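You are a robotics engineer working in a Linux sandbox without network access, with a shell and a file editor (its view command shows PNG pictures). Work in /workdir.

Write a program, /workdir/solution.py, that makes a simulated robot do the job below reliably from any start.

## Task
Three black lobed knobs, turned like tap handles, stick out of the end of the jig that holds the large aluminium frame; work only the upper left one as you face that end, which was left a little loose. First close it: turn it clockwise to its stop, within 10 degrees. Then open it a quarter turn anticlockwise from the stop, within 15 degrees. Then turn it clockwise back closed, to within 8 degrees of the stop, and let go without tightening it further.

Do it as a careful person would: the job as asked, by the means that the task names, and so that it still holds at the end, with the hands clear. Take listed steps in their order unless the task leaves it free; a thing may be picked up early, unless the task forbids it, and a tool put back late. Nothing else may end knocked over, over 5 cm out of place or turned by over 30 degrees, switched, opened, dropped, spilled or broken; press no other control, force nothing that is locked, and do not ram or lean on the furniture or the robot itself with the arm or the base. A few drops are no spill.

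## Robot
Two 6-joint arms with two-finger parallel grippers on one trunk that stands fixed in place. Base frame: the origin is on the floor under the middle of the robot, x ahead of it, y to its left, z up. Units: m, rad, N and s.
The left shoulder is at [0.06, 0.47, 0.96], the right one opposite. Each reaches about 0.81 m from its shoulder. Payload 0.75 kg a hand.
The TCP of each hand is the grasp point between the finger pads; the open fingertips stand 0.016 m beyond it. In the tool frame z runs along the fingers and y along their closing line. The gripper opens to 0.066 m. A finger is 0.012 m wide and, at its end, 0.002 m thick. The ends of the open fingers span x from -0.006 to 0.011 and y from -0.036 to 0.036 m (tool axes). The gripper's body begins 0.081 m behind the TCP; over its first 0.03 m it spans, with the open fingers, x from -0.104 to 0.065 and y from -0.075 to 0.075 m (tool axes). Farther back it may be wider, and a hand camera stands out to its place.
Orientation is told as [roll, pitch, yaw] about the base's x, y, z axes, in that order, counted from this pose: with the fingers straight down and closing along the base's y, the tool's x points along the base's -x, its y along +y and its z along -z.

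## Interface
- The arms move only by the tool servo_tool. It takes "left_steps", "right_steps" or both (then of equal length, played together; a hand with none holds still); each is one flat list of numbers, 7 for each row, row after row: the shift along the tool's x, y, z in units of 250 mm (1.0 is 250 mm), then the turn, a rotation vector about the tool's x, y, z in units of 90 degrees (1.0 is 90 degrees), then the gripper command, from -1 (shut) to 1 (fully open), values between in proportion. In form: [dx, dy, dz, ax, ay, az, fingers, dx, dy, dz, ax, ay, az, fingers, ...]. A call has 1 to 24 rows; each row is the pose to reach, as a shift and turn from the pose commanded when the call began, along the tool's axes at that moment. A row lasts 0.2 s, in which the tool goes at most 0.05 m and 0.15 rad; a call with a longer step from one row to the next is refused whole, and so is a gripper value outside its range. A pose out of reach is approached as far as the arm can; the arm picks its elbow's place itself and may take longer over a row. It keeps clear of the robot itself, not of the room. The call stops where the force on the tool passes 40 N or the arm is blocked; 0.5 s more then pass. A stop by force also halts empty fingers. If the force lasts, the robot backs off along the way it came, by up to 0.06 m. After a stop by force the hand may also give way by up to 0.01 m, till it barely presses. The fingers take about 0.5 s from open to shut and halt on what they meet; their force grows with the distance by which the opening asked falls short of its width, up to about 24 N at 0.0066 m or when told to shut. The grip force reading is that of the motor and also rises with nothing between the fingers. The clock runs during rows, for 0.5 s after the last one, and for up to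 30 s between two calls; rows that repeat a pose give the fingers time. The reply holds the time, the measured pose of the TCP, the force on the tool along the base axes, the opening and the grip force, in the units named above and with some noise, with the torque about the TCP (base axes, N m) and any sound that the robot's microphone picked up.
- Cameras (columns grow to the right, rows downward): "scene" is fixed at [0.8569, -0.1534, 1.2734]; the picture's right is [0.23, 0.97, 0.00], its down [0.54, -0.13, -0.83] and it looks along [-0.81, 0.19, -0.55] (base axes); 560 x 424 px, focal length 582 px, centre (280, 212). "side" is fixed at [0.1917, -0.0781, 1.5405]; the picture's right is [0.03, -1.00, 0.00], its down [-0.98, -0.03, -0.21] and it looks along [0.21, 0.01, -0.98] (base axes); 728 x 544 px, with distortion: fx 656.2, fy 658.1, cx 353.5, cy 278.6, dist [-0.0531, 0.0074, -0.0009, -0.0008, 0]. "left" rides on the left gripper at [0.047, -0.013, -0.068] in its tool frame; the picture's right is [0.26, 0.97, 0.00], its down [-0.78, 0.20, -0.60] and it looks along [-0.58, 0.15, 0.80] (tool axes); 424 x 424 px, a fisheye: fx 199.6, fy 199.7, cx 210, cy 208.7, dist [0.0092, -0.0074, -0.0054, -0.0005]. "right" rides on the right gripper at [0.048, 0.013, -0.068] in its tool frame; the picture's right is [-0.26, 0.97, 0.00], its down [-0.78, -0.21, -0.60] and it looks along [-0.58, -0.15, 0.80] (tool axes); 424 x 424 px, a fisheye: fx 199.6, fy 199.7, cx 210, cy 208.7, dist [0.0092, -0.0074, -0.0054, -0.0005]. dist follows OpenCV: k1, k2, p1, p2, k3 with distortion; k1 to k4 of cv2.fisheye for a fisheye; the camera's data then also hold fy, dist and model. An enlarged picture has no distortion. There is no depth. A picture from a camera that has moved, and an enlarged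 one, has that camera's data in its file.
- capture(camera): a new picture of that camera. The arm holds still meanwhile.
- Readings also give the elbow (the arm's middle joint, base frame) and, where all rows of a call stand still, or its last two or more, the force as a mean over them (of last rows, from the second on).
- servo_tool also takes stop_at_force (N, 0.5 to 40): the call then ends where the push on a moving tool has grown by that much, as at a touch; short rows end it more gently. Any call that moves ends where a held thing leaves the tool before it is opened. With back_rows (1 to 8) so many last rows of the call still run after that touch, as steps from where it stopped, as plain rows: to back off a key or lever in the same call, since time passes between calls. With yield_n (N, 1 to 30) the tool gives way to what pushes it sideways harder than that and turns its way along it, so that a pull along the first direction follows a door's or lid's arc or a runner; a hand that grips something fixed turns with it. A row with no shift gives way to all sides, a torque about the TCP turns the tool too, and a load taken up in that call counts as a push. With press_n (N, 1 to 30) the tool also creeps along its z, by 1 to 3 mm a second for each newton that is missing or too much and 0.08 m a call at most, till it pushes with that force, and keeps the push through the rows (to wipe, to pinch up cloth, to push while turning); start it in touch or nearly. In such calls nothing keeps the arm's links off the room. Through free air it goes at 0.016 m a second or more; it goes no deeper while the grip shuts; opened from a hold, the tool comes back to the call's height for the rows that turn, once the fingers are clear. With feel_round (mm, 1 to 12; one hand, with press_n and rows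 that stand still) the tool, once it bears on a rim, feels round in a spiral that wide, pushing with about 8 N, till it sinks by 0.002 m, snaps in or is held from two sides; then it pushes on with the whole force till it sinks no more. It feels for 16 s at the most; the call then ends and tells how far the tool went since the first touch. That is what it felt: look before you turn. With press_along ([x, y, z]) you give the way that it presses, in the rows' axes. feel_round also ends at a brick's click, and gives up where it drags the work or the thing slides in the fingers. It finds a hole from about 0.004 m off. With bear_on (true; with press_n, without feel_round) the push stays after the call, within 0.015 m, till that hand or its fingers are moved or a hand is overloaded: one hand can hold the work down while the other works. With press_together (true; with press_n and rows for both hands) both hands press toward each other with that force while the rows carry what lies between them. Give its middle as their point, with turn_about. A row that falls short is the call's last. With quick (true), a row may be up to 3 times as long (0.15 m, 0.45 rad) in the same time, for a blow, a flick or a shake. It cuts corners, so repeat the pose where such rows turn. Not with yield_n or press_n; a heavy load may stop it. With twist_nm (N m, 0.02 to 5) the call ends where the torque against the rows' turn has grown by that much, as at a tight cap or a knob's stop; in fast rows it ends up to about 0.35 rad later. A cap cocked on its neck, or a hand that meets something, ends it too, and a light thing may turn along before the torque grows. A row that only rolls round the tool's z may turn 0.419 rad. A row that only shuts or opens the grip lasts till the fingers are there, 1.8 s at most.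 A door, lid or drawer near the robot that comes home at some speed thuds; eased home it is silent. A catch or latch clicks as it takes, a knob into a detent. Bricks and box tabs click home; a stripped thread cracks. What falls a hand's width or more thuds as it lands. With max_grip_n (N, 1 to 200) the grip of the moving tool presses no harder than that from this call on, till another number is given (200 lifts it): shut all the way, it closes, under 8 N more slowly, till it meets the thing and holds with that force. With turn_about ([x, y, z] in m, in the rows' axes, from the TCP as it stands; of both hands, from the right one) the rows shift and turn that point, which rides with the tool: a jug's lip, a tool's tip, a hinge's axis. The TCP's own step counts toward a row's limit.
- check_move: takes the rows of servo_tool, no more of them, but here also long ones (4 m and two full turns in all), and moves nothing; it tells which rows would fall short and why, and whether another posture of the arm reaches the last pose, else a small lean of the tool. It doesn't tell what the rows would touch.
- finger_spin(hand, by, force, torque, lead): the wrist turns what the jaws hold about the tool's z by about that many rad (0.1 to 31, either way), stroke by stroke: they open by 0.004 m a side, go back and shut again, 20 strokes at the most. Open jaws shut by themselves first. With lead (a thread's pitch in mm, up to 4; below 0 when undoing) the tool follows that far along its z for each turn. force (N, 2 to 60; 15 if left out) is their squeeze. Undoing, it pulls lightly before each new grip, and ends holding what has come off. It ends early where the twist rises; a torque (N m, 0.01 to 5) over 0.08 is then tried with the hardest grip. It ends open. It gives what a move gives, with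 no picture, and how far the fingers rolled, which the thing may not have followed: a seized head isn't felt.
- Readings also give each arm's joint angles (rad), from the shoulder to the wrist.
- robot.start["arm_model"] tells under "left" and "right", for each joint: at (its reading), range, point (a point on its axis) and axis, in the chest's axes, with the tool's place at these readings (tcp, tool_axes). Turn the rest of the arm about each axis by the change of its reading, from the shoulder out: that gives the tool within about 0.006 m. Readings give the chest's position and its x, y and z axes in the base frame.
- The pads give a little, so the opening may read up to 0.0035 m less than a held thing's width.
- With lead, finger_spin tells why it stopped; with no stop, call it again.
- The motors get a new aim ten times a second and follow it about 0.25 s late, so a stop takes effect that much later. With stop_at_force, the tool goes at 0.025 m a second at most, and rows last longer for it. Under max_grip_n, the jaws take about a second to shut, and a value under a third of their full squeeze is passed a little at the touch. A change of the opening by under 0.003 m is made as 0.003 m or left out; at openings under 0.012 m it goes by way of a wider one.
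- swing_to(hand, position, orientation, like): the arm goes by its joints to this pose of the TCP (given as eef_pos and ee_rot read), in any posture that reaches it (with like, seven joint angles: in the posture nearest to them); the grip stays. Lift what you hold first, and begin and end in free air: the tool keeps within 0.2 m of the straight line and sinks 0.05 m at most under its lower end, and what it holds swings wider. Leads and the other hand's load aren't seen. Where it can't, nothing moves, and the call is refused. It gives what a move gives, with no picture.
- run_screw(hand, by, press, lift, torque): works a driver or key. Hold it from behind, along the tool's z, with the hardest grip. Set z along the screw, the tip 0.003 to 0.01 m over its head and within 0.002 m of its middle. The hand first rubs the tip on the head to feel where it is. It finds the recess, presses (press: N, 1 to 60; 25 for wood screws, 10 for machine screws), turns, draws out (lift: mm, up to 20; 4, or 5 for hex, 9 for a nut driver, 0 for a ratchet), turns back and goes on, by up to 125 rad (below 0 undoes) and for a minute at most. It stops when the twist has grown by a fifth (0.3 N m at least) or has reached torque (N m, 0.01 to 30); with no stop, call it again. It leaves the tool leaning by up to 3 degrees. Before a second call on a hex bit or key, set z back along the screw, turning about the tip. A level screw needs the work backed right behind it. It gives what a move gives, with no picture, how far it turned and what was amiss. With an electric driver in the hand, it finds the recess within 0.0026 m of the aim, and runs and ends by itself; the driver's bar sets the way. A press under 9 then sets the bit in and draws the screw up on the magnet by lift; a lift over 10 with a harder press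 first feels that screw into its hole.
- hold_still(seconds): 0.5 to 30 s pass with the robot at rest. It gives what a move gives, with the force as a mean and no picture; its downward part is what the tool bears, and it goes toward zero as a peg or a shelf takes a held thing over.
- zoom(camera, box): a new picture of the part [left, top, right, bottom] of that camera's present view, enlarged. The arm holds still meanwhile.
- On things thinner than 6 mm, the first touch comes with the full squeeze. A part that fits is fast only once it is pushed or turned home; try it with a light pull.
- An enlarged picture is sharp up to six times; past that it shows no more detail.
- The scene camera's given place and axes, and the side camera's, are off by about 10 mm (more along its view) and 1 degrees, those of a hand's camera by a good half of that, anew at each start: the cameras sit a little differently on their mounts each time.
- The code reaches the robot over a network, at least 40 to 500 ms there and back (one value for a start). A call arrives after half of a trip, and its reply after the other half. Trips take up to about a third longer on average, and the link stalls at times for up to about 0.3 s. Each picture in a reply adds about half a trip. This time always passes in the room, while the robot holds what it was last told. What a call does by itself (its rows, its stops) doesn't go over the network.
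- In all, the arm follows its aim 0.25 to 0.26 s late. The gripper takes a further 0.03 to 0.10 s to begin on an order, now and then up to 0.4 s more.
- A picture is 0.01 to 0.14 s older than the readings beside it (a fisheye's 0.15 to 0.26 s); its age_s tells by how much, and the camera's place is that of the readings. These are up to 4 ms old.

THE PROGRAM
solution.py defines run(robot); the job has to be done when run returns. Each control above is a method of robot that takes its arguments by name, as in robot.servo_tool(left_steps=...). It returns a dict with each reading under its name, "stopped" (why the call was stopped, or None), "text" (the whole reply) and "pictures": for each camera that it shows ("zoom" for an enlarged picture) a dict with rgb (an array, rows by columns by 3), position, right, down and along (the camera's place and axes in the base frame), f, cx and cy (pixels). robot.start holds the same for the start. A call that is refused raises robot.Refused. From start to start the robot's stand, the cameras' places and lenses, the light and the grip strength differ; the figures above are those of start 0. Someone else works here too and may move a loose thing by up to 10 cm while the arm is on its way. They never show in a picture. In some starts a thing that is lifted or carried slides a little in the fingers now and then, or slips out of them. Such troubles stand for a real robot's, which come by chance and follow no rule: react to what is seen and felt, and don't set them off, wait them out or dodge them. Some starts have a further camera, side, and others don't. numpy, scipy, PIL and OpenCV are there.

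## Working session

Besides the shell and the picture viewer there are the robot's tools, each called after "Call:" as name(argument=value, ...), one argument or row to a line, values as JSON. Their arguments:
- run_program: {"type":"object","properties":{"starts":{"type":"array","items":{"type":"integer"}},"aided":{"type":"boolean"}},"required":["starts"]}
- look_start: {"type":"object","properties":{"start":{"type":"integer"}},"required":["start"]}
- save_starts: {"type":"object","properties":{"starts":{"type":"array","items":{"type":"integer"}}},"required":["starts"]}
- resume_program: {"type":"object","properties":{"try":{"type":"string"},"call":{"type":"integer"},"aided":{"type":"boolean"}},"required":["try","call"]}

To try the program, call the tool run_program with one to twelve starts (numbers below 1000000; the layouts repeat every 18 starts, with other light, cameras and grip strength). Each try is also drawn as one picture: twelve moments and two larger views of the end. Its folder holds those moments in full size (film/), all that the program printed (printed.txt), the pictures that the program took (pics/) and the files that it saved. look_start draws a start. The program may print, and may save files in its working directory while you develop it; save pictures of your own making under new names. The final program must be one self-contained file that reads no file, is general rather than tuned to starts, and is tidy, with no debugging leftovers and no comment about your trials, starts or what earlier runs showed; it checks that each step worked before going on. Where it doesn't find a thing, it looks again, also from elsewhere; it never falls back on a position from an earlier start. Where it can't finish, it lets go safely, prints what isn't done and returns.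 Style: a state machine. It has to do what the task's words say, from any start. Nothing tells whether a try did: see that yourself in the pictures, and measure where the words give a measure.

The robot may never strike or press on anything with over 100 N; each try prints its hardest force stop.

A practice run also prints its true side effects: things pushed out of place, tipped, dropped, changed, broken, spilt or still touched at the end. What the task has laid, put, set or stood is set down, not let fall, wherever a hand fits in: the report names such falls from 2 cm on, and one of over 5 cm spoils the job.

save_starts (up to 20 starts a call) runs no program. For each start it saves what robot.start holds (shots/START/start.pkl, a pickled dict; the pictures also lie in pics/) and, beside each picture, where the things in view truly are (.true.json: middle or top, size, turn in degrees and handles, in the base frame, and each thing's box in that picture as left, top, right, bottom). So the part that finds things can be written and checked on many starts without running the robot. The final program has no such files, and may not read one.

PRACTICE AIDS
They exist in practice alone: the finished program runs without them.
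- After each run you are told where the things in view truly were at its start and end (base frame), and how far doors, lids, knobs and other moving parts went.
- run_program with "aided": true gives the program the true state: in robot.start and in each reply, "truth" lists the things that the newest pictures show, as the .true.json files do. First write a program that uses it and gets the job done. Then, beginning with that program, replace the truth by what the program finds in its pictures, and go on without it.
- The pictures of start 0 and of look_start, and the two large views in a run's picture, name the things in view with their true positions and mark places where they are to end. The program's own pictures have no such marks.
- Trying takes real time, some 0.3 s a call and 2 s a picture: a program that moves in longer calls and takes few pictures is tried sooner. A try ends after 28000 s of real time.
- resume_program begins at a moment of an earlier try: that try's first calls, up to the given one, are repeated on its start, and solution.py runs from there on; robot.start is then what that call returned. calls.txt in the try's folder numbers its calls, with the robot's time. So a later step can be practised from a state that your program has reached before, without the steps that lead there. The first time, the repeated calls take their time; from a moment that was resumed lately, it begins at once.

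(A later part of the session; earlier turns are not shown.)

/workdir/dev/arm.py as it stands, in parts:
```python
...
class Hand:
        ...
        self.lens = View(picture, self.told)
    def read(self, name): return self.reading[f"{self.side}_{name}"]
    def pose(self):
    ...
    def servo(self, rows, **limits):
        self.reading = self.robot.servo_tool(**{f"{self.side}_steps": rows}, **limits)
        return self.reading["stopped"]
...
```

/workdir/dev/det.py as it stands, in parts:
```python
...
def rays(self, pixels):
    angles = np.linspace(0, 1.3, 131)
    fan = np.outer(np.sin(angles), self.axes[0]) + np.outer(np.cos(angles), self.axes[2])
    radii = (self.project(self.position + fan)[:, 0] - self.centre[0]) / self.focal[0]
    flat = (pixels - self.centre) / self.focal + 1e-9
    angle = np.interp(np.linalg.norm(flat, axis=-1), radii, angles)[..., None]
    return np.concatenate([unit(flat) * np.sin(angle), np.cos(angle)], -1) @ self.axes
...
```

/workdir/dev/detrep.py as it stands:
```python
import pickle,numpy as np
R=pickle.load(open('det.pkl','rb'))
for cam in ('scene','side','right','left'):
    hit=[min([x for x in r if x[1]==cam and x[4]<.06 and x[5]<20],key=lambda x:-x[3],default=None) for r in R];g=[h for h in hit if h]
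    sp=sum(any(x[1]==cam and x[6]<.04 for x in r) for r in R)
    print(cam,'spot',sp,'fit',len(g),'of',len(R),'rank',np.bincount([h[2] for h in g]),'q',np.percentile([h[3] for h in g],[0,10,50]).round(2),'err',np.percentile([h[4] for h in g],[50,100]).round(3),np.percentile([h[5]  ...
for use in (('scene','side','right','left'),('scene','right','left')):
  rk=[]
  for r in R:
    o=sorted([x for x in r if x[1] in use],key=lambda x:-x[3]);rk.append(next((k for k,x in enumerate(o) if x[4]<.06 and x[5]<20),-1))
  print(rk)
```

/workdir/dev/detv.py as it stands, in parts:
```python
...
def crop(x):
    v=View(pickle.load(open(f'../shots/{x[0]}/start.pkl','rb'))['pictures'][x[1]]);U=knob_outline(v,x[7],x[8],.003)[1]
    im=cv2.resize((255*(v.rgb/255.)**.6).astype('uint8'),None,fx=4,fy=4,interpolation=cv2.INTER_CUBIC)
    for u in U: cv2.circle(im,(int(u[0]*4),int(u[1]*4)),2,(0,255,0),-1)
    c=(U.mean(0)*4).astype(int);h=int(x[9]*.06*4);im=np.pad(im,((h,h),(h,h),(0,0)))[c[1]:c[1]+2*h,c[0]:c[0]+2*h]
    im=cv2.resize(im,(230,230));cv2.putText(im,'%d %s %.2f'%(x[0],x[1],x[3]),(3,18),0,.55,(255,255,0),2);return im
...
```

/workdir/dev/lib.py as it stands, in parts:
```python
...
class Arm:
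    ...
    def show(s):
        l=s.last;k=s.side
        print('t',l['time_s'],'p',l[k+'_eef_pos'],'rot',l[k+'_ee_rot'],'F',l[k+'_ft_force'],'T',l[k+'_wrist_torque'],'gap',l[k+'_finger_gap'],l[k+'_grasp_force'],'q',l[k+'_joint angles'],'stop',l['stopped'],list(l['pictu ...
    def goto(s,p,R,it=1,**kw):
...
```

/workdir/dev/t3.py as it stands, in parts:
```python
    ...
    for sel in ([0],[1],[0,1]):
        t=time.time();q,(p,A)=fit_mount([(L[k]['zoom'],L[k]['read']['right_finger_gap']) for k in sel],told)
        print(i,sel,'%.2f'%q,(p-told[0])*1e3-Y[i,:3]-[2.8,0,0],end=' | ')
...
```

```bash
cd /workdir; cat > solution.py <<'EOF'
"""Closes the jig's upper left lobed knob, opens it by a quarter turn and closes it again.

The knob is found by fitting its outline to the pictures. The hand is steered by its own camera, which also
measures how far the knob has turned. The stop is felt as a rise of the torque.
"""
from collections import namedtuple

import cv2
import numpy as np
from scipy.ndimage import gaussian_filter, map_coordinates
from scipy.spatial.transform import Rotation

DEGREE = np.pi / 180

# The knob's head, in a frame on the middle of its face with z into the jig and x through a lobe.
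BODY_RINGS = ((0.0122, -0.0009), (0.0243, 0.0005), (0.0268, 0.0036), (0.0268, 0.0188), (0.0122, 0.0288))
BODY_RADIUS = 0.0268
LOBES = 5
LOBE_CIRCLE, LOBE_RADIUS, LOBE_FRONT, LOBE_BACK = 0.0241, 0.0077, 0.0010, 0.0179
LOBE_PITCH = 2 * np.pi / LOBES

# The robot. Finger edges are (from, to, samples) in the tool frame, with y counted from the pad.
SIDES = {"left": 1, "right": -1}
SHOULDERS = np.array([[0.06, 0.47, 0.96], [0.06, -0.47, 0.96]])
REACH = 0.81
TRUNK_FRONT = 0.2
FINGERS_DOWN = np.diag([-1.0, 1.0, -1.0])
LEVEL_POSTURE = (0.3, 0.0, 2.0, 0.0, -1.0, 0.0)
FINGERTIPS = np.array([0.002, 0.0, 0.016])
WRIST = np.array([0.0, 0.0, -0.2])
FINGER_EDGES = (((-0.0219, 0.0055, -0.040), (-0.0021, 0.0, 0.016), 14),
                ((-0.0021, 0.0, 0.016), (0.0077, 0.0, 0.016), 4),
                ((0.0077, 0.0021, 0.016), (0.0140, 0.0150, -0.014), 12))

# Seeing. Scores are the share of an outline that lies on edges. Viewpoints are the left hand's (x, y, z, yaw).
WORTH_A_ZOOM, RECOGNISED, IN_SIGHT = 0.4, 0.65, 0.55
VIEWPOINTS = ((0.32, 0.20, 1.03, -0.5), (0.45, 0.32, 1.06, -1.1), (0.32, 0.34, 1.06, 0.0), (0.40, 0.14, 1.06, 0.0))

# Handling. Standoffs are from the knob's face to the fingertips.
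SAFE_HEIGHT = 0.25
VIEW_STANDOFF, VIEW_PITCH = 0.075, 0.3
NEAR_STANDOFF, ENTRY_STANDOFF, RIM_STANDOFF, GRIP_STANDOFF = 0.03, 0.008, -0.002, -0.014
STROKE, ROLL_LIMIT = 24 * DEGREE, 100 * DEGREE
LIGHT_TWIST, FIRM_TWIST = 0.15, 0.25
QUARTER_TURN, SHORT_OF_STOP, TURN_TOLERANCE = 90 * DEGREE, 2.5 * DEGREE, 1.5 * DEGREE
CLOSED_WITHIN = 6 * DEGREE
MAX_SETBACKS, MAX_STROKES = 8, 60

Knob = namedtuple("Knob", "score centre axes")


class Setback(Exception):
    """A step did not work, but may when it is taken up again."""


class Failure(Exception):
    """The job cannot be finished."""


def turned(vector):
    return Rotation.from_rotvec(vector).as_matrix()


def unit(v):
    return v / np.linalg.norm(v, axis=-1, keepdims=True)


def wrapped(angle, period):
    return (angle + period / 2) % period - period / 2


def facing(azimuth, pitch=0.0, roll=0.0):
    """Axes whose z points along the azimuth, pitched down, and whose x is rolled clockwise from below."""
    z = np.array([np.cos(azimuth) * np.cos(pitch), np.sin(azimuth) * np.cos(pitch), -np.sin(pitch)])
    y = np.array([-np.sin(azimuth), np.cos(azimuth), 0.0])
    return np.c_[np.cross(y, z), y, z] @ turned([0, 0, roll])


def bearing(axes):
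    """The azimuth, pitch and roll that facing() turns into these axes."""
    return np.arctan2(axes[1, 2], axes[0, 2]), -np.arcsin(axes[2, 2]), np.arctan2(axes[2, 1], -axes[2, 0])


def ring(radius, z, count, centre=(0, 0)):
    a = np.arange(count) * 2 * np.pi / count
    return np.c_[centre[0] + radius * np.cos(a), centre[1] + radius * np.sin(a), np.full(count, z)]


KNOB_SOLIDS = [np.vstack([ring(radius, z, 48) for radius, z in BODY_RINGS])] + [
    np.vstack([ring(LOBE_RADIUS, z, 20, centre) for z in (LOBE_FRONT, LOBE_BACK)])
    for centre in ring(LOBE_CIRCLE, 0, LOBES)]


class View:
    """A picture with its camera, which stands at the picture's own place unless (position, axes) is given."""

    def __init__(self, picture, place=None):
        self.position, self.axes = place or (np.array(picture["position"]),
                                             np.array([picture[k] for k in ("right", "down", "along")]))
        self.focal = np.array([picture["f"], picture.get("fy", picture["f"])])
        self.centre = np.array([picture["cx"], picture["cy"]])
        self.fisheye = picture.get("model") == "fisheye"
        self.dist = np.array(picture.get("dist", np.zeros(5)), float)
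        self.size = np.array(picture["rgb"].shape[1::-1])
        self.tone = gaussian_filter(np.log(picture["rgb"].mean(2, dtype=np.float32) + 8), 0.8)

    def project(self, points):
        x, y, z = np.moveaxis((points - self.position) @ self.axes.T, -1, 0)
        k = self.dist
        if self.fisheye:
            r = np.hypot(x, y) + 1e-12
            t = np.arctan2(r, z)
            gain = t * np.polyval([*k[3::-1], 1], t * t) / r
        else:
            z = np.maximum(z, 1e-3)
            r2 = np.minimum((x * x + y * y) / (z * z), 2)
            gain = (1 + k[0] * r2 + k[1] * r2 * r2) / z
        return np.stack([x * gain, y * gain], -1) * self.focal + self.centre

    def rays(self, pixels):
        angles = np.linspace(0, 1.3, 131)
        fan = np.outer(np.sin(angles), self.axes[0]) + np.outer(np.cos(angles), self.axes[2])
        radii = (self.project(self.position + fan)[:, 0] - self.centre[0]) / self.focal[0]
        flat = (pixels - self.centre) / self.focal + 1e-9
        angle = np.interp(np.linalg.norm(flat, axis=-1), radii, angles)[..., None]
        return np.concatenate([unit(flat) * np.sin(angle), np.cos(angle)], -1) @ self.axes

    def scale(self, point):
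        """Pixels per metre at the point."""
        step = 1e-3 * unit(np.cross(point - self.position, self.axes[:2]))
        return np.linalg.norm(self.project(point + step) - self.project(point), axis=1).mean() * 1e3

    def box(self, point, radius):
        """The square of the picture round a ball, kept within the picture."""
        half = np.clip(radius * self.scale(point), 20, 150)
        middle = np.clip(self.project(point), half, self.size - half)
        return [int(v) for v in (*(middle - half), *(middle + half))]

    def sample(self, pixels):
        return map_coordinates(self.tone, [pixels[..., 1] - 0.5, pixels[..., 0] - 0.5], order=1, mode="nearest")

    def inside(self, pixels):
        return ((pixels > 2) & (pixels < self.size - 2)).all(-1)


def contrast(step):
    """How much an outward step in tone counts as an edge of something dark."""
    return np.tanh(np.maximum(step, -0.4 * step) / 0.15)


def nearest_edges(view, pixels, normals, reach):
    """For each pixel, the offset along its normal to the best edge about reach pixels away, and its weight."""
    s = np.arange(-np.ceil(2 * reach) - 1.5, np.ceil(2 * reach) + 1.6, 0.5)
    profile = view.sample(pixels[:, None] + s[None, :, None] * normals[:, None])
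    step = profile[:, 4:] - profile[:, :-4]
    size, strength = np.abs(step), contrast(step[:, 1:-1])
    left, mid, right = size[:, :-2], size[:, 1:-1], size[:, 2:]
    offsets = s[3:-3] + 0.25 * (right - left) / np.maximum(2 * mid - left - right, 1e-6)
    worth = strength * ((mid >= left) & (mid > right)) * np.exp(-0.5 * (s[3:-3] / reach) ** 2)
    best = np.arange(len(pixels)), worth.argmax(1)
    weights = strength[best] * (worth[best] > 0) * view.inside(pixels)
    return np.where(weights > 0, offsets[best], 0), weights


def pose_step(view, points, pivot, normals, offsets, weights, noise, stiffness, pull):
    """The shift and turn that brings the points onto their edges, held to pull by the given stiffness."""
    pixels = view.project(points)
    moves = [*np.eye(3), *(np.cross(axis, points - pivot) for axis in np.eye(3))]
    jacobian = np.stack([((view.project(points + 1e-4 * m) - pixels) * normals).sum(1) / 1e-4 for m in moves], 1)
    step = np.zeros(6)
    for _ in range(4):
        w = 0.3 * weights / (noise ** 2 + (offsets - jacobian @ step) ** 2)
        step = np.linalg.solve(jacobian.T @ (jacobian * w[:, None]) + stiffness,
                               jacobian.T @ (w * offsets) + stiffness @ pull)
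    return step


def knob_outline(view, centre, axes, spacing=0.0015):
    """Points on the knob's visible edges, in its own frame, with their pixels and outward normals."""
    parts = list(KNOB_SOLIDS)
    if unit(centre - view.position) @ axes[:, 2] > 0.35:
        parts += [lobe[:len(lobe) // 2] for lobe in KNOB_SOLIDS[1:]]
    scale, contours, sides = view.scale(centre), [], []
    for part in parts:
        pixels = view.project(part @ axes.T + centre)
        a = cv2.convexHull(pixels.astype(np.float32), returnPoints=False)[:, 0]
        b = np.roll(a, -1)
        along = pixels[b] - pixels[a]
        normals = unit(np.c_[along[:, 1], -along[:, 0]])
        ends = np.cumsum(np.linalg.norm(along, axis=1))
        t = np.interp(np.arange(0, ends[-1], spacing * scale), np.r_[0, ends], np.arange(len(a) + 1))
        i, t = t.astype(int) % len(a), (t % 1)[:, None]
        contours.append((part[a[i]] * (1 - t) + part[b[i]] * t, pixels[a[i]] + along[i] * t, normals[i]))
        sides.append((normals, (normals * pixels[a]).sum(1)))
    visible = []
    for n, (points, pixels, normals) in enumerate(contours):
        gaps = np.array([(pixels @ way.T - level).max(1) for way, level in sides[:len(KNOB_SOLIDS)]]) / scale
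        if n < len(KNOB_SOLIDS):
            keep = np.delete(gaps, n, 0).min(0) > 0.0005
        else:
            keep = (np.hypot(points[:, 0], points[:, 1]) > BODY_RADIUS + 0.0005) & (gaps.min(0) < -0.0007)
        visible.append((points[keep], pixels[keep], normals[keep]))
    return [np.concatenate(column) for column in zip(*visible)]


def match_knob(view, guess, orientations, spread, distances):
    """Rough places of the knob, best first, within spread across the line of sight and at multiples along it."""
    scale, sight, middle = view.scale(guess), guess - view.position, view.project(guess)
    sideways = unit(np.cross(sight, view.axes[1]))
    across = np.array([sideways, unit(np.cross(sight, sideways))])
    grid = np.arange(-spread, spread + 1e-6, 0.0015)
    shifts = np.stack(np.meshgrid(grid, grid), -1).reshape(-1, 2)
    middles = middle + shifts @ (view.project(guess + 1e-3 * across) - middle) * 1e3
    tone = gaussian_filter(view.tone, 0.0007 * scale)
    gy, gx = [g * np.float32(max(0.0025 * scale, 2)) for g in np.gradient(tone)]
    matches = []
    for axes in orientations:
        _, pixels, normals = knob_outline(view, guess, axes, 0.003)
        for k in distances:
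            at = np.clip(((pixels - middle) / k + middles[:, None]).astype(int), 0, view.size - 1)
            dx, dy = gx[at[..., 1], at[..., 0]], gy[at[..., 1], at[..., 0]]
            step = dx * normals[:, 0] + dy * normals[:, 1]
            scores = (contrast(step) * step ** 2 / (dx * dx + dy * dy + 1e-9)).mean(1)
            matches.append(Knob(scores.max(), view.position + (sight + shifts[scores.argmax()] @ across) * k, axes))
    return sorted(matches, key=lambda knob: -knob.score)


def refine_knob(view, rough, slack):
    """Draws a rough place onto the picture's edges, letting the axis tilt by about slack."""
    _, centre, axes = rough
    scale, axis = view.scale(centre), axes[:, 2]
    stiffness = np.eye(6) * 1e-2
    stiffness[3:, 3:] += (np.eye(3) - np.outer(axis, axis)) / slack ** 2
    for reach in (0.002, 0.002, 0.0015, 0.001, 0.001, 0.0007, 0.0005, 0.0005):
        points, pixels, normals = knob_outline(view, centre, axes)
        offsets, weights = nearest_edges(view, pixels, normals, max(reach * scale, 1))
        step = pose_step(view, points @ axes.T + centre, centre, normals, offsets, weights,
                         max(0.5 * reach * scale, 0.5), stiffness, np.r_[0, 0, 0, np.cross(axes[:, 2], axis)])
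        centre, axes = centre + step[:3], turned(step[3:]) @ axes
    _, pixels, normals = knob_outline(view, centre, axes)
    tolerance = max(0.0005 * scale, 0.7)
    offsets, weights = nearest_edges(view, pixels, normals, max(tolerance, 1))
    return Knob(float(np.mean(weights * np.exp(-0.5 * (offsets / tolerance) ** 2))), centre, axes)


def best_fit(view, matches, slack):
    return max((refine_knob(view, match, slack) for match in matches), key=lambda knob: knob.score)


def level_orientations(azimuths):
    return [facing(azimuth, 0, roll) for azimuth in azimuths for roll in np.arange(6) * LOBE_PITCH / 6]


def in_reach(points):
    nearest = np.linalg.norm(points[..., None, :] - SHOULDERS, axis=-1).min(-1)
    return (nearest < REACH) & (points[..., 0] > TRUNK_FRONT) & (np.abs(points[..., 2] - 0.8) < 0.3)


def dark_spots(view, count):
    """Places within reach where a knob would account for a dark blob of the picture, darkest first."""
    pixels = np.mgrid[0:view.size[0]:3, 0:view.size[1]:3].reshape(2, -1).T
    rays = view.rays(pixels)
    blobs = [np.zeros((0, 7))]
    for distance in 0.12 * 1.15 ** np.arange(18):
        radius, points = 0.023 * view.focal[0] / distance, view.position + distance * rays
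        keep = in_reach(points)
        if not 8 < radius < 50 or not keep.any():
            continue
        tone = gaussian_filter(view.tone, 0.15 * radius)
        circles = np.vstack([ring(r * radius, 0, 12)[:, :2] for r in (0.25, 0.6, 1.35)])
        at = np.clip((pixels[keep, None] + circles).astype(int), 0, view.size - 1)
        inner, outer = np.hsplit(tone[at[..., 1], at[..., 0]], [24])
        scores = np.clip(outer - (inner.mean(1) + inner.std(1))[:, None], -0.2, 0.5).mean(1)
        blobs.append(np.c_[scores, pixels[keep], np.full(len(scores), radius), points[keep]])
    spots, blobs = [], np.vstack(blobs)
    while len(spots) < count and len(blobs):
        best = blobs[blobs[:, 0].argmax()]
        spots.append(best[4:])
        blobs = blobs[np.linalg.norm(blobs[:, 1:3] - best[1:3], axis=1) > best[3] + 0.5 * blobs[:, 3]]
    return spots


def possible_knobs(view):
    orientations = level_orientations(np.arange(-75, 76, 15) * DEGREE)
    fits = [best_fit(view, match_knob(view, spot, orientations, 0.0135, 1.1 ** np.arange(-4, 4))[:3], 0.15)
            for spot in dark_spots(view, 6)]
    return [knob for knob in fits if knob.score > WORTH_A_ZOOM and in_reach(knob.centre)]


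def upper_left(knobs):
    top = max(knob.centre[2] for knob in knobs)
    upper = [knob for knob in knobs if knob.centre[2] > top - 0.08]
    left = facing(bearing(max(upper, key=lambda knob: knob.score).axes)[0])[:, 1]
    return max(upper, key=lambda knob: knob.centre @ left)


def finger_outline(view, gap):
    """Points on the fingers' edges in the tool frame, with their outward normals in the picture."""
    points, normals = [], []
    for sign in (-1, 1):
        for start, end, count in FINGER_EDGES:
            start, end = [(np.array(p) + [0, gap / 2, 0]) * [1, sign, 1] for p in (start, end)]
            on_edge = start + np.linspace(0.15, 0.85, count)[:, None] * (end - start)
            along = unit(view.project(on_edge + 0.01 * (end - start)) - view.project(on_edge))
            points.append(on_edge)
            normals.append(sign * np.c_[along[:, 1], -along[:, 0]])
    return np.vstack(points), np.vstack(normals)


def fit_mount(shots, told):
    """Where the hand's camera sits in the tool frame, from (picture, gap) shots of the fingers, with a score."""
    views = [(View(picture, told), gap) for picture, gap in shots]
    grid = np.arange(-0.021, 0.0211, 0.001)
    shifts = np.stack(np.meshgrid(grid, grid, grid), -1).reshape(-1, 3)
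    scores = np.zeros(len(shifts))
    for view, gap in views:
        for point, normal in zip(*finger_outline(view, gap)):
            pixels = view.project(point - shifts)
            scores += np.clip(view.sample(pixels + 3 * normal) - view.sample(pixels - 3 * normal), -0.3, 0.3)
    change = np.r_[shifts[scores.argmax()], 0, 0, 0]
    for reach in (3, 3, 2, 2, 1.5, 1, 1, 1):
        mount, terms = (told[0] + change[:3], told[1] @ turned(change[3:]).T), []
        for view, gap in views:
            view.position, view.axes = mount
            points, normals = finger_outline(view, gap)
            terms.append((points, normals, *nearest_edges(view, view.project(points), normals, reach)))
        points, normals, offsets, weights = [np.concatenate(column) for column in zip(*terms)]
        change = change - pose_step(view, points, mount[0], normals, offsets, weights, 0.5 * reach,
                                    np.eye(6) / 0.006 ** 2, change)
    return float(np.mean(weights * np.exp(-0.5 * offsets ** 2))), mount


def clears_trunk(position, axes):
    """Whether the forearm stays off the trunk's deck, which takes more room the lower the wrist is."""
    x, _, z = position + axes @ WRIST
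    return x > TRUNK_FRONT + 0.011 + max(0.0, 0.7 * (0.803 - z))


class Hand:
    """One arm with its gripper and camera."""

    def __init__(self, robot, side):
        self.robot, self.side, self.reading, self.fingers = robot, side, robot.start, 1.0
        self.first_posture = list(self.read("joint angles"))
        picture = robot.start["pictures"][side]
        view, (position, axes) = View(picture), self.pose()
        self.told_mount = self.mount = axes.T @ (view.position - position), view.axes @ axes
        self.lens = View(picture, self.mount)

    def read(self, name):
        return self.reading[f"{self.side}_{name}"]

    def pose(self):
        return np.array(self.read("eef_pos")), Rotation.from_euler("xyz", self.read("ee_rot")).as_matrix() @ FINGERS_DOWN

    def roll(self):
        return bearing(self.pose()[1])[2]

    def servo(self, steps, **limits):
        """Plays (shift, turn) steps and tells why they were stopped, if they were."""
        rows = [float(v) for shift, turn in steps for v in (*shift / 0.25, *turn / (np.pi / 2), self.fingers)]
        self.reading = self.robot.servo_tool(**{f"{self.side}_steps": rows}, **limits)
        return self.reading["stopped"]

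    def check_arrival(self, position):
        miss = np.linalg.norm(self.pose()[0] - position)
        if self.reading["stopped"] or miss > 0.03:
            raise Setback(self.reading["stopped"] or f"the {self.side} hand fell short by {miss:.3f} m")

    def move(self, position, axes, pace=0.02):
        here, now = self.pose()
        shift, turn = now.T @ (position - here), Rotation.from_matrix(now.T @ axes).as_rotvec()
        count = min(23, int(max(np.linalg.norm(shift) / pace, np.linalg.norm(turn) / 0.1)) + 1)
        self.servo([(shift * k, turn * k) for k in np.minimum(np.arange(1, count + 2) / count, 1)])
        self.check_arrival(position)

    def rise_to(self, height):
        position, axes = self.pose()
        if position[2] < height - 0.02:
            self.move(np.r_[position[:2], height], axes)

    def swing(self, position, axes, posture):
        orientation = Rotation.from_matrix(axes @ FINGERS_DOWN).as_euler("xyz")
        self.reading = self.robot.swing_to(hand=self.side, position=[float(v) for v in position],
                                           orientation=[float(v) for v in orientation], like=posture)
        self.check_arrival(position)

    def set_fingers(self, opening):
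        """Opens (1) or shuts (-1) the fingers and returns the gap that they reach."""
        self.fingers = opening
        self.servo([(np.zeros(3), np.zeros(3))] * 4)
        return self.read("finger_gap")

    def twist(self, point, angle, pace, torque):
        """Rolls clockwise about a point of the base frame and tells whether the torque ended it."""
        position, axes = self.pose()
        pivot, count = axes.T @ (point - position), int(np.ceil(abs(angle) / pace - 1e-6))
        turns = np.outer(np.arange(1, count + 1) / count, [0, 0, angle])
        stopped = self.servo([(pivot - turned(turn) @ pivot, turn) for turn in turns], twist_nm=torque)
        if stopped and "torque" not in stopped:
            raise Setback(stopped)
        return bool(stopped)

    def zoom(self, point, radius):
        return self.robot.zoom(camera=self.side, box=self.lens.box(point, radius))["pictures"]["zoom"]

    def calibrate(self):
        """Measures the camera's mount against the fingers and tells whether that worked."""
        shots = []
        for opening in (0.4, 1.0):
            gap = self.set_fingers(opening)
            shots.append((self.zoom(np.zeros(3), 0.05), gap))
        score, mount = fit_mount(shots, self.told_mount)
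        if score > RECOGNISED:
            self.mount = self.lens.position, self.lens.axes = mount
        return score > RECOGNISED

    def look(self, knob, spread):
        """Finds the knob anew, within spread of where it is thought to be."""
        position, axes = self.pose()
        centre, frame = axes.T @ (knob.centre - position), axes.T @ knob.axes
        view = View(self.zoom(centre + 0.008 * frame[:, 2], 0.04 + spread), self.mount)
        orientations = [frame @ turned([0, 0, roll]) for roll in np.arange(12) * LOBE_PITCH / 12]
        depth = max(0.02, 0.6 * spread / np.linalg.norm(centre - view.position))
        seen = best_fit(view, match_knob(view, centre, orientations, spread, 1 + depth * np.linspace(-1, 1, 5))[:6], 0.07)
        return Knob(seen.score, position + axes @ seen.centre, axes @ seen.axes)


class Job:
    """The state machine: each state is a method that returns the next one, or None when the job is done."""

    def __init__(self, robot):
        self.robot = robot
        self.hands = {side: Hand(robot, side) for side in SIDES}
        self.pictures = dict(robot.start["pictures"])
        self.viewpoints = list(VIEWPOINTS)
        self.hand = self.knob = None
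        self.at_knob = False
        self.angle = self.stop = None
        self.strokes = self.setbacks = 0
        self.turns_left = [self.close_to_stop, self.open_quarter, self.close_again]

    def run(self):
        state = self.find
        try:
            while state:
                try:
                    state = state()
                except (Setback, self.robot.Refused) as reason:
                    state = self.recover(reason)
        except Failure as reason:
            self.give_up(reason)

    def recover(self, reason):
        print(f"Setback: {reason}")
        self.setbacks += 1
        if self.setbacks > MAX_SETBACKS:
            raise Failure(reason)
        return self.withdraw if self.at_knob else self.survey

    def give_up(self, reason):
        try:
            if self.at_knob:
                self.withdraw()
        except (Setback, self.robot.Refused) as hindrance:
            print(f"The hand is not clear of the knob: {hindrance}")
        undone = [turn.__name__.replace("_", " ") for turn in self.turns_left] or ["the final check"]
        print(f"Gave up: {reason}. Not done: {', '.join(undone)}.")

    def find(self):
        views = {camera: View(picture) for camera, picture in self.pictures.items()}
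        candidates = [(knob, camera) for camera, view in views.items() for knob in possible_knobs(view)]
        knobs = []
        for rough, camera in sorted(candidates, key=lambda c: -c[0].score)[:6]:
            if all(np.linalg.norm(rough.centre - knob.centre) > 0.08 for knob in knobs):
                view = View(self.robot.zoom(camera=camera, box=views[camera].box(rough.centre, 0.06))["pictures"]["zoom"])
                orientations = level_orientations(bearing(rough.axes)[0] + np.arange(-15, 16, 7.5) * DEGREE)
                matches = match_knob(view, rough.centre, orientations, 0.009, 1.05 ** np.arange(-3, 4))
                knob = best_fit(view, matches[:5], 0.1)
                if knob.score > RECOGNISED:
                    knobs.append(knob)
        if not knobs:
            return self.survey
        self.knob = upper_left(knobs)
        self.hand = self.hands["right" if bearing(self.knob.axes)[0] > 0 else "left"]
        return self.prepare

    def survey(self):
        """Takes both hands elsewhere, for new views of their own and to uncover those of the fixed cameras."""
        if not self.viewpoints:
            raise Failure("the knob could not be located")
        x, y, z, yaw = self.viewpoints.pop(0)
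        for side, sign in SIDES.items():
            hand = self.hands[side]
            hand.rise_to(z)
            hand.swing(np.array([x, sign * y, z]), turned([0, 0, sign * yaw]) @ FINGERS_DOWN, hand.first_posture)
        self.pictures = {camera: self.robot.capture(camera=camera)["pictures"][camera] for camera in self.pictures}
        return self.find

    def prepare(self):
        """Makes room, measures the camera's mount and turns the hand level, well above the jig."""
        height = self.knob.centre[2] + SAFE_HEIGHT
        for side, hand in self.hands.items():
            hand.rise_to(height)
            position, axes = hand.pose()
            if hand is not self.hand and SIDES[side] * (position[1] - self.knob.centre[1]) < 0.25:
                hand.move(np.r_[position[0], self.knob.centre[1] + SIDES[side] * 0.27, height], axes)
        if not self.hand.calibrate():
            raise Setback("the hand's camera does not show its fingers well")
        self.hand.swing(*self.overhead_pose(), [self.hand.read("joint angles")[0], *LEVEL_POSTURE])
        return self.descend

    def descend(self):
        self.place(VIEW_STANDOFF, 0.0, VIEW_PITCH)
        self.at_knob = True
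        return self.approach

    def approach(self):
        if not self.observe(0.05):
            self.leave()
            raise Setback("the knob is not where it was seen")
        self.place(NEAR_STANDOFF, 0.0)
        self.confirm(0.015)
        return self.enter

    def enter(self):
        """Centres the open fingers on the knob, between its lobes, and slides them over its rim."""
        roll = wrapped(bearing(self.knob.axes)[2] + LOBE_PITCH / 2, LOBE_PITCH)
        self.settle(ENTRY_STANDOFF, roll, (0.004, 0.0025, 0.005))
        self.settle(RIM_STANDOFF, roll, (0.005, 0.0035, 0.005))
        self.settle(GRIP_STANDOFF, roll, (0.005, 0.005, 0.003))
        return self.grasp

    def grasp(self):
        gap = self.hand.set_fingers(-1.0)
        if not self.holds_knob():
            raise Setback(f"the fingers shut to {gap:.3f} m, which is not the knob's width")
        self.confirm(0.006)
        return self.turns_left[0]

    def close_to_stop(self):
        """Turns until the knob resists; it is at its stop if a firmer twist then fails to move it."""
        if not self.has_room_for(STROKE):
            return self.withdraw
        resisted, advance = self.stroke(STROKE, 1 * DEGREE, LIGHT_TWIST)
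        if resisted or advance < STROKE / 2:
            _, advance = self.stroke(8 * DEGREE, 0.5 * DEGREE, FIRM_TWIST)
            if advance < 1 * DEGREE:
                self.stop = self.angle
                return self.finish_turn("Closed the knob to its stop.")
        return self.close_to_stop

    def open_quarter(self):
        return self.turn_to(self.stop - QUARTER_TURN, "Opened it")

    def close_again(self):
        return self.turn_to(self.stop - SHORT_OF_STOP, "Closed it again")

    def withdraw(self):
        """Lets go and backs straight off the knob before the hand unrolls."""
        if self.hand.set_fingers(1.0) < 0.06 and self.hand.set_fingers(1.0) < 0.06:
            raise Setback("the fingers do not open")
        for standoff in (ENTRY_STANDOFF, NEAR_STANDOFF):
            if self.offset(standoff)[2] < -0.003:
                self.place(standoff, self.hand.roll(), pace=0.006)
        self.place(VIEW_STANDOFF, 0.0, VIEW_PITCH)
        return self.approach if self.turns_left else self.check

    def check(self):
        self.confirm(0.015)
        if self.stop - self.angle > CLOSED_WITHIN:
            self.turns_left.append(self.close_again)
            raise Setback("the knob opened as it was let go")
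        self.leave()
        print(f"Done: the knob stands {(self.stop - self.angle) / DEGREE:.1f} degrees from its stop, the hands are clear.")
        return None

    def overhead_pose(self):
        azimuth, outward = bearing(self.knob.axes)[0], SIDES[self.hand.side]
        position = self.knob.centre + facing(azimuth) @ [-0.2, 0.04 * outward, -0.1]
        return position, facing(azimuth - 0.2 * outward, 0.1)

    def leave(self):
        self.hand.move(*self.overhead_pose())
        self.at_knob = False

    def place(self, standoff, roll, pitch=0.0, pace=0.02):
        """Takes the fingertips onto the knob's axis, with the hand leaning no more than the trunk demands."""
        azimuth, axis_pitch, _ = bearing(self.knob.axes)
        for lean in np.arange(30) * DEGREE:
            axes = facing(azimuth - SIDES[self.hand.side] * lean, axis_pitch + pitch + lean / 2, roll)
            position = self.knob.centre - standoff * self.knob.axes[:, 2] - axes @ FINGERTIPS
            if clears_trunk(position, axes):
                break
        self.hand.move(position, axes, pace)

    def offset(self, standoff):
        """The way from the fingertips to their place on the knob's axis, in the tool frame."""
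        position, axes = self.hand.pose()
        return axes.T @ (self.knob.centre - standoff * self.knob.axes[:, 2] - position) - FINGERTIPS

    def settle(self, standoff, roll, tolerances):
        for _ in range(6):
            self.place(standoff, roll, pace=0.006)
            self.confirm(0.006)
            if (np.abs(self.offset(standoff)) < tolerances).all():
                return
        raise Setback("the fingers do not get round the knob")

    def observe(self, spread):
        """Updates the knob's place and its clockwise angle, which the lobes tell up to one lobe's pitch."""
        seen = self.hand.look(self.knob, spread)
        if seen.score < IN_SIGHT:
            return False
        phase = bearing(seen.axes)[2]
        self.angle = phase if self.angle is None else self.angle + wrapped(phase - self.angle, LOBE_PITCH)
        self.knob = seen
        return True

    def confirm(self, spread):
        if not (self.observe(spread) or self.observe(spread + 0.02)):
            raise Setback("the knob is out of sight")

    def holds_knob(self):
        return abs(self.hand.read("finger_gap") - 2 * BODY_RADIUS) < 0.008

    def has_room_for(self, angle):
        return abs(self.hand.roll() + angle) < ROLL_LIMIT

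    def stroke(self, angle, pace, torque):
        """Turns the held knob by less than half a lobe's pitch. Returns whether it resisted and how far it went."""
        self.strokes += 1
        if self.strokes > MAX_STROKES:
            raise Failure("the knob does not get to its place")
        before = self.angle
        resisted = self.hand.twist(self.knob.centre, angle, pace, torque)
        self.confirm(0.006)
        if not self.holds_knob() or np.abs(self.offset(GRIP_STANDOFF)).max() > 0.009:
            raise Setback("the knob has slipped in the fingers")
        return resisted, self.angle - before

    def turn_to(self, goal, deed):
        rest = goal - self.angle
        if abs(rest) < TURN_TOLERANCE:
            return self.finish_turn(f"{deed}, to {(self.stop - self.angle) / DEGREE:.1f} degrees from the stop.")
        angle = rest / np.ceil(abs(rest) / STROKE)
        if not self.has_room_for(angle):
            return self.withdraw
        self.stroke(angle, 2 * DEGREE, LIGHT_TWIST if angle > 0 else 2 * FIRM_TWIST)
        return self.turns_left[0]

    def finish_turn(self, report):
        print(report)
        self.turns_left.pop(0)
        self.robot.hold_still(seconds=1.0)
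        return self.turns_left[0] if self.turns_left else self.withdraw


def run(robot):
    Job(robot).run()
EOF
cp solution.py dev/sol.py
cat > dev/det2.py <<'EOF'
import pickle,json,sys,time,glob
from multiprocessing import Pool
from sol import *
import sol
ax=facing(np.pi/4)[:,2]
def one(i):
    s=pickle.load(open(f'../shots/{i}/start.pkl','rb'));res=[]
    th=[x for f in glob.glob(f'../shots/{i}/pics/*.true.json') for x in json.load(open(f))['things']][0]
    face=np.array(th['handles'][0])-.009*ax
    for cam,p in s['pictures'].items():
        v=View(p)
        for k,kn in enumerate(possible_knobs(v)):
            q,c,A=kn
            res.append((i,cam,k,q,np.linalg.norm(c-face),np.degrees(np.arccos(A[:,2]@ax)),np.linalg.norm(np.cross(c-face,unit(c-v.position))),c,A,v.scale(c)))
    return res
if __name__=='__main__':
    A=facing(.7,.2,.9);print(bearing(A))
    t=time.time()
    with Pool(2) as P: R=P.map(one,list(range(18))+list(range(100,140)))
    print(time.time()-t);pickle.dump(R,open('det.pkl','wb'))
EOF
cd dev; python3 -c "
from sol import *
print(bearing(facing(.7,.2,.9)))"
```

```text
(np.float64(0.7), np.float64(0.19999999999999998), np.float64(0.9000000000000001))
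```

```bash
cd /workdir/dev; OMP_NUM_THREADS=1 timeout 575 python3 det2.py; python3 detrep.py
```

```text
(np.float64(0.7), np.float64(0.19999999999999998), np.float64(0.9000000000000001))
465.96203231811523
scene spot 34 fit 27 of 58 rank [25  2] q [0.69 0.77 0.88] err [0.019 0.037] [ 1.7 10.4] false q [0.62 0.64 0.66 0.69 0.71 0.74]
side spot 47 fit 47 of 58 rank [28 11  7  0  1] q [0.71 0.84 0.91] err [0.013 0.056] [0.9 7.6] false q [0.57 0.58 0.61 0.61 0.63 0.63]
right spot 46 fit 42 of 58 rank [39  3] q [0.59 0.65 0.78] err [0.016 0.034] [2.8 4.7] false q [0.61 0.61 0.64 0.65 0.66 0.7 ]
left spot 26 fit 21 of 58 rank [16  5] q [0.79 0.84 0.87] err [0.018 0.033] [3. 6.] false q [0.61 0.63 0.68 0.69 0.69 0.76]
[0, 0, 0, 0, 0, 0, 0, 0, 0, 0, 0, 0, 0, 0, 0, 0, 0, 0, -1, 0, 0, -1, 0, 0, 0, 0, 0, 0, 0, 0, 0, 0, 0, 0, 0, 0, 0, 0, 0, 0, 0, 0, 0, 0, 0, 0, 0, 0, 0, 0, 0, 0, 0, 0, 0, 0, 0, 0]
[0, -1, -1, 0, 0, 0, 0, 0, 0, 0, 0, 0, 0, 0, 0, 0, 0, 0, -1, 0, 0, -1, 0, 0, 0, 0, 0, 0, -1, 0, 0, 0, 0, 0, 0, 0, 0, 0, 0, 0, 0, 0, 0, 0, 0, 0, 0, 0, 0, 0, 0, 0, 0, 0, 0, 0, 0, 0]
```

```bash
cd /workdir; cat > dev/wrap.py <<'EOF'
import sys,pickle,time; sys.path.insert(0,'/workdir/dev')
import numpy as np, sol
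from sol import *
np.set_printoptions(precision=1,suppress=True,linewidth=220)
F0=facing(np.pi/4)
def instrument(robot,drop=(),hook=None):
    out=open('log.txt','w');log=[]
    def P(*a): print(*a,file=out,flush=True)
    for c in drop: robot.start['pictures'].pop(c,None)
    tr=robot.start.get('truth');c0=np.array(tr[0]['handles'][0])-.009*F0[:,2] if tr else np.zeros(3)
    P('cams',list(robot.start['pictures']),'face',c0*1e3)
    def st(h,tag):
        p,R=h.pose();r=h.reading;b=np.degrees(bearing(R))
        P(' ',h.side[0],tag,'t',r['time_s'],'brg',b,'now',[t.get('now') for t in r.get('truth',[])],'Tz %.2f'%(R[:,2]@h.read('wrist_torque')),'F',R.T@h.read('ft_force'),'gap',h.read('finger_gap'),'p',F0.T@(p-c0)*1e3,'wx %.0f'%((p+R@WRIST)[0]*1e3),(r['stopped'] or '')[:70])
    for name in ('servo','swing'):
        def mk(f,name):
            def g(self,*a,**k):
                try: return f(self,*a,**k)
                finally: st(self,name+(' %s'%k if k else ''))
            return g
        setattr(Hand,name,mk(getattr(Hand,name),name))
    bf=sol.best_fit;last={}
    def best_fit(view,m,slack):
        k=bf(view,m,slack);last['v']=view;last['k']=k
        if slack==.1: P('   verify %.2f'%k.score,F0.T@(k.centre-c0)*1e3,np.degrees(bearing(k.axes)))
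        if slack<=.1:
            log.append((view.tone.astype(np.float16),knob_outline(view,k.centre,k.axes)[1],k.score));pickle.dump(log,open('log.pkl','wb'))
        return k
    sol.best_fit=best_fit
    pk=sol.possible_knobs
    def possible_knobs(v):
        r=pk(v);P('   rough',[(round(k.score,2),int(np.linalg.norm(k.centre-c0)*1e3)) for k in r]);return r
    sol.possible_knobs=possible_knobs
    fm=sol.fit_mount
    def fit_mount(s,t):
        q,m=fm(s,t);P('   mount %.2f'%q,(m[0]-t[0])*1e3);return q,m
    sol.fit_mount=fit_mount
    lk=Hand.look
    def look(self,knob,spread):
        k=lk(self,knob,spread);t=last['k']
        P('   look %.2f'%k.score,'tool',t.centre*1e3,np.degrees(t.axes[:2,2]),'base',F0.T@(k.centre-c0)*1e3,'ph %.1f'%np.degrees(wrapped(bearing(k.axes)[2],LOBE_PITCH)));return k
    Hand.look=look
    import functools
    for name in 'find survey prepare descend approach enter grasp close_to_stop open_quarter close_again withdraw check recover give_up'.split():
        def mk(f,name):
            @functools.wraps(f)
            def g(self,*a):
                P(name.upper(),*a)
                if hook: hook(self,name)
                return f(self,*a)
            return g
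        if hasattr(Job,name): setattr(Job,name,mk(getattr(Job,name),name))
    return P
EOF
cat > solution.py <<'EOF'
import sys; sys.path.insert(0,'/workdir/dev')
import wrap,sol
def run(robot):
    wrap.instrument(robot)
    sol.run(robot)
EOF
```

```text
(no output)
```

Call:
run_program(
  starts=[4,1],
  aided=true,
)

```text
start 4: the program ran to its end; ended at 99 s after 54 calls; force stops 0; side effects: none; picture: runs/011_start4/film.png
truly, at the start (base frame, m): left end-stop knob middle [0.397, -0.013, 0.785], turned to 315.0 degrees (shut 0.0, open 360.0)
truly, at the end (base frame, m): left end-stop knob middle [0.397, -0.013, 0.785], turned to 357.2 degrees (shut 0.0, open 360.0)
truly, parts that move: left end-stop knob turns from 0 (shut) to 360 (open) degrees: 315 at the start, 269.4 to 360 on the way, 357.2 at the end
Closed the knob to its stop.
Opened it, to 90.3 degrees from the stop.
Closed it again, to 2.8 degrees from the stop.
Done: the knob stands 2.5 degrees from its stop, the hands are clear.

start 1: the program ran to its end; ended at 109 s after 59 calls; force stops 0; side effects: none; picture: runs/011_start1/film.png
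truly, at the start (base frame, m): left end-stop knob middle [0.468, 0.058, 0.785], turned to 315.0 degrees (shut 0.0, open 360.0)
truly, at the end (base frame, m): left end-stop knob middle [0.468, 0.058, 0.785], turned to 357.0 degrees (shut 0.0, open 360.0)
truly, parts that move: left end-stop knob turns from 0 (shut) to 360 (open) degrees: 315 at the start, 269.8 to 360 on the way, 357 at the end
Closed the knob to its stop.
Opened it, to 89.6 degrees from the stop.
Closed it again, to 3.1 degrees from the stop.
Done: the knob stands 2.4 degrees from its stop, the hands are clear.
```

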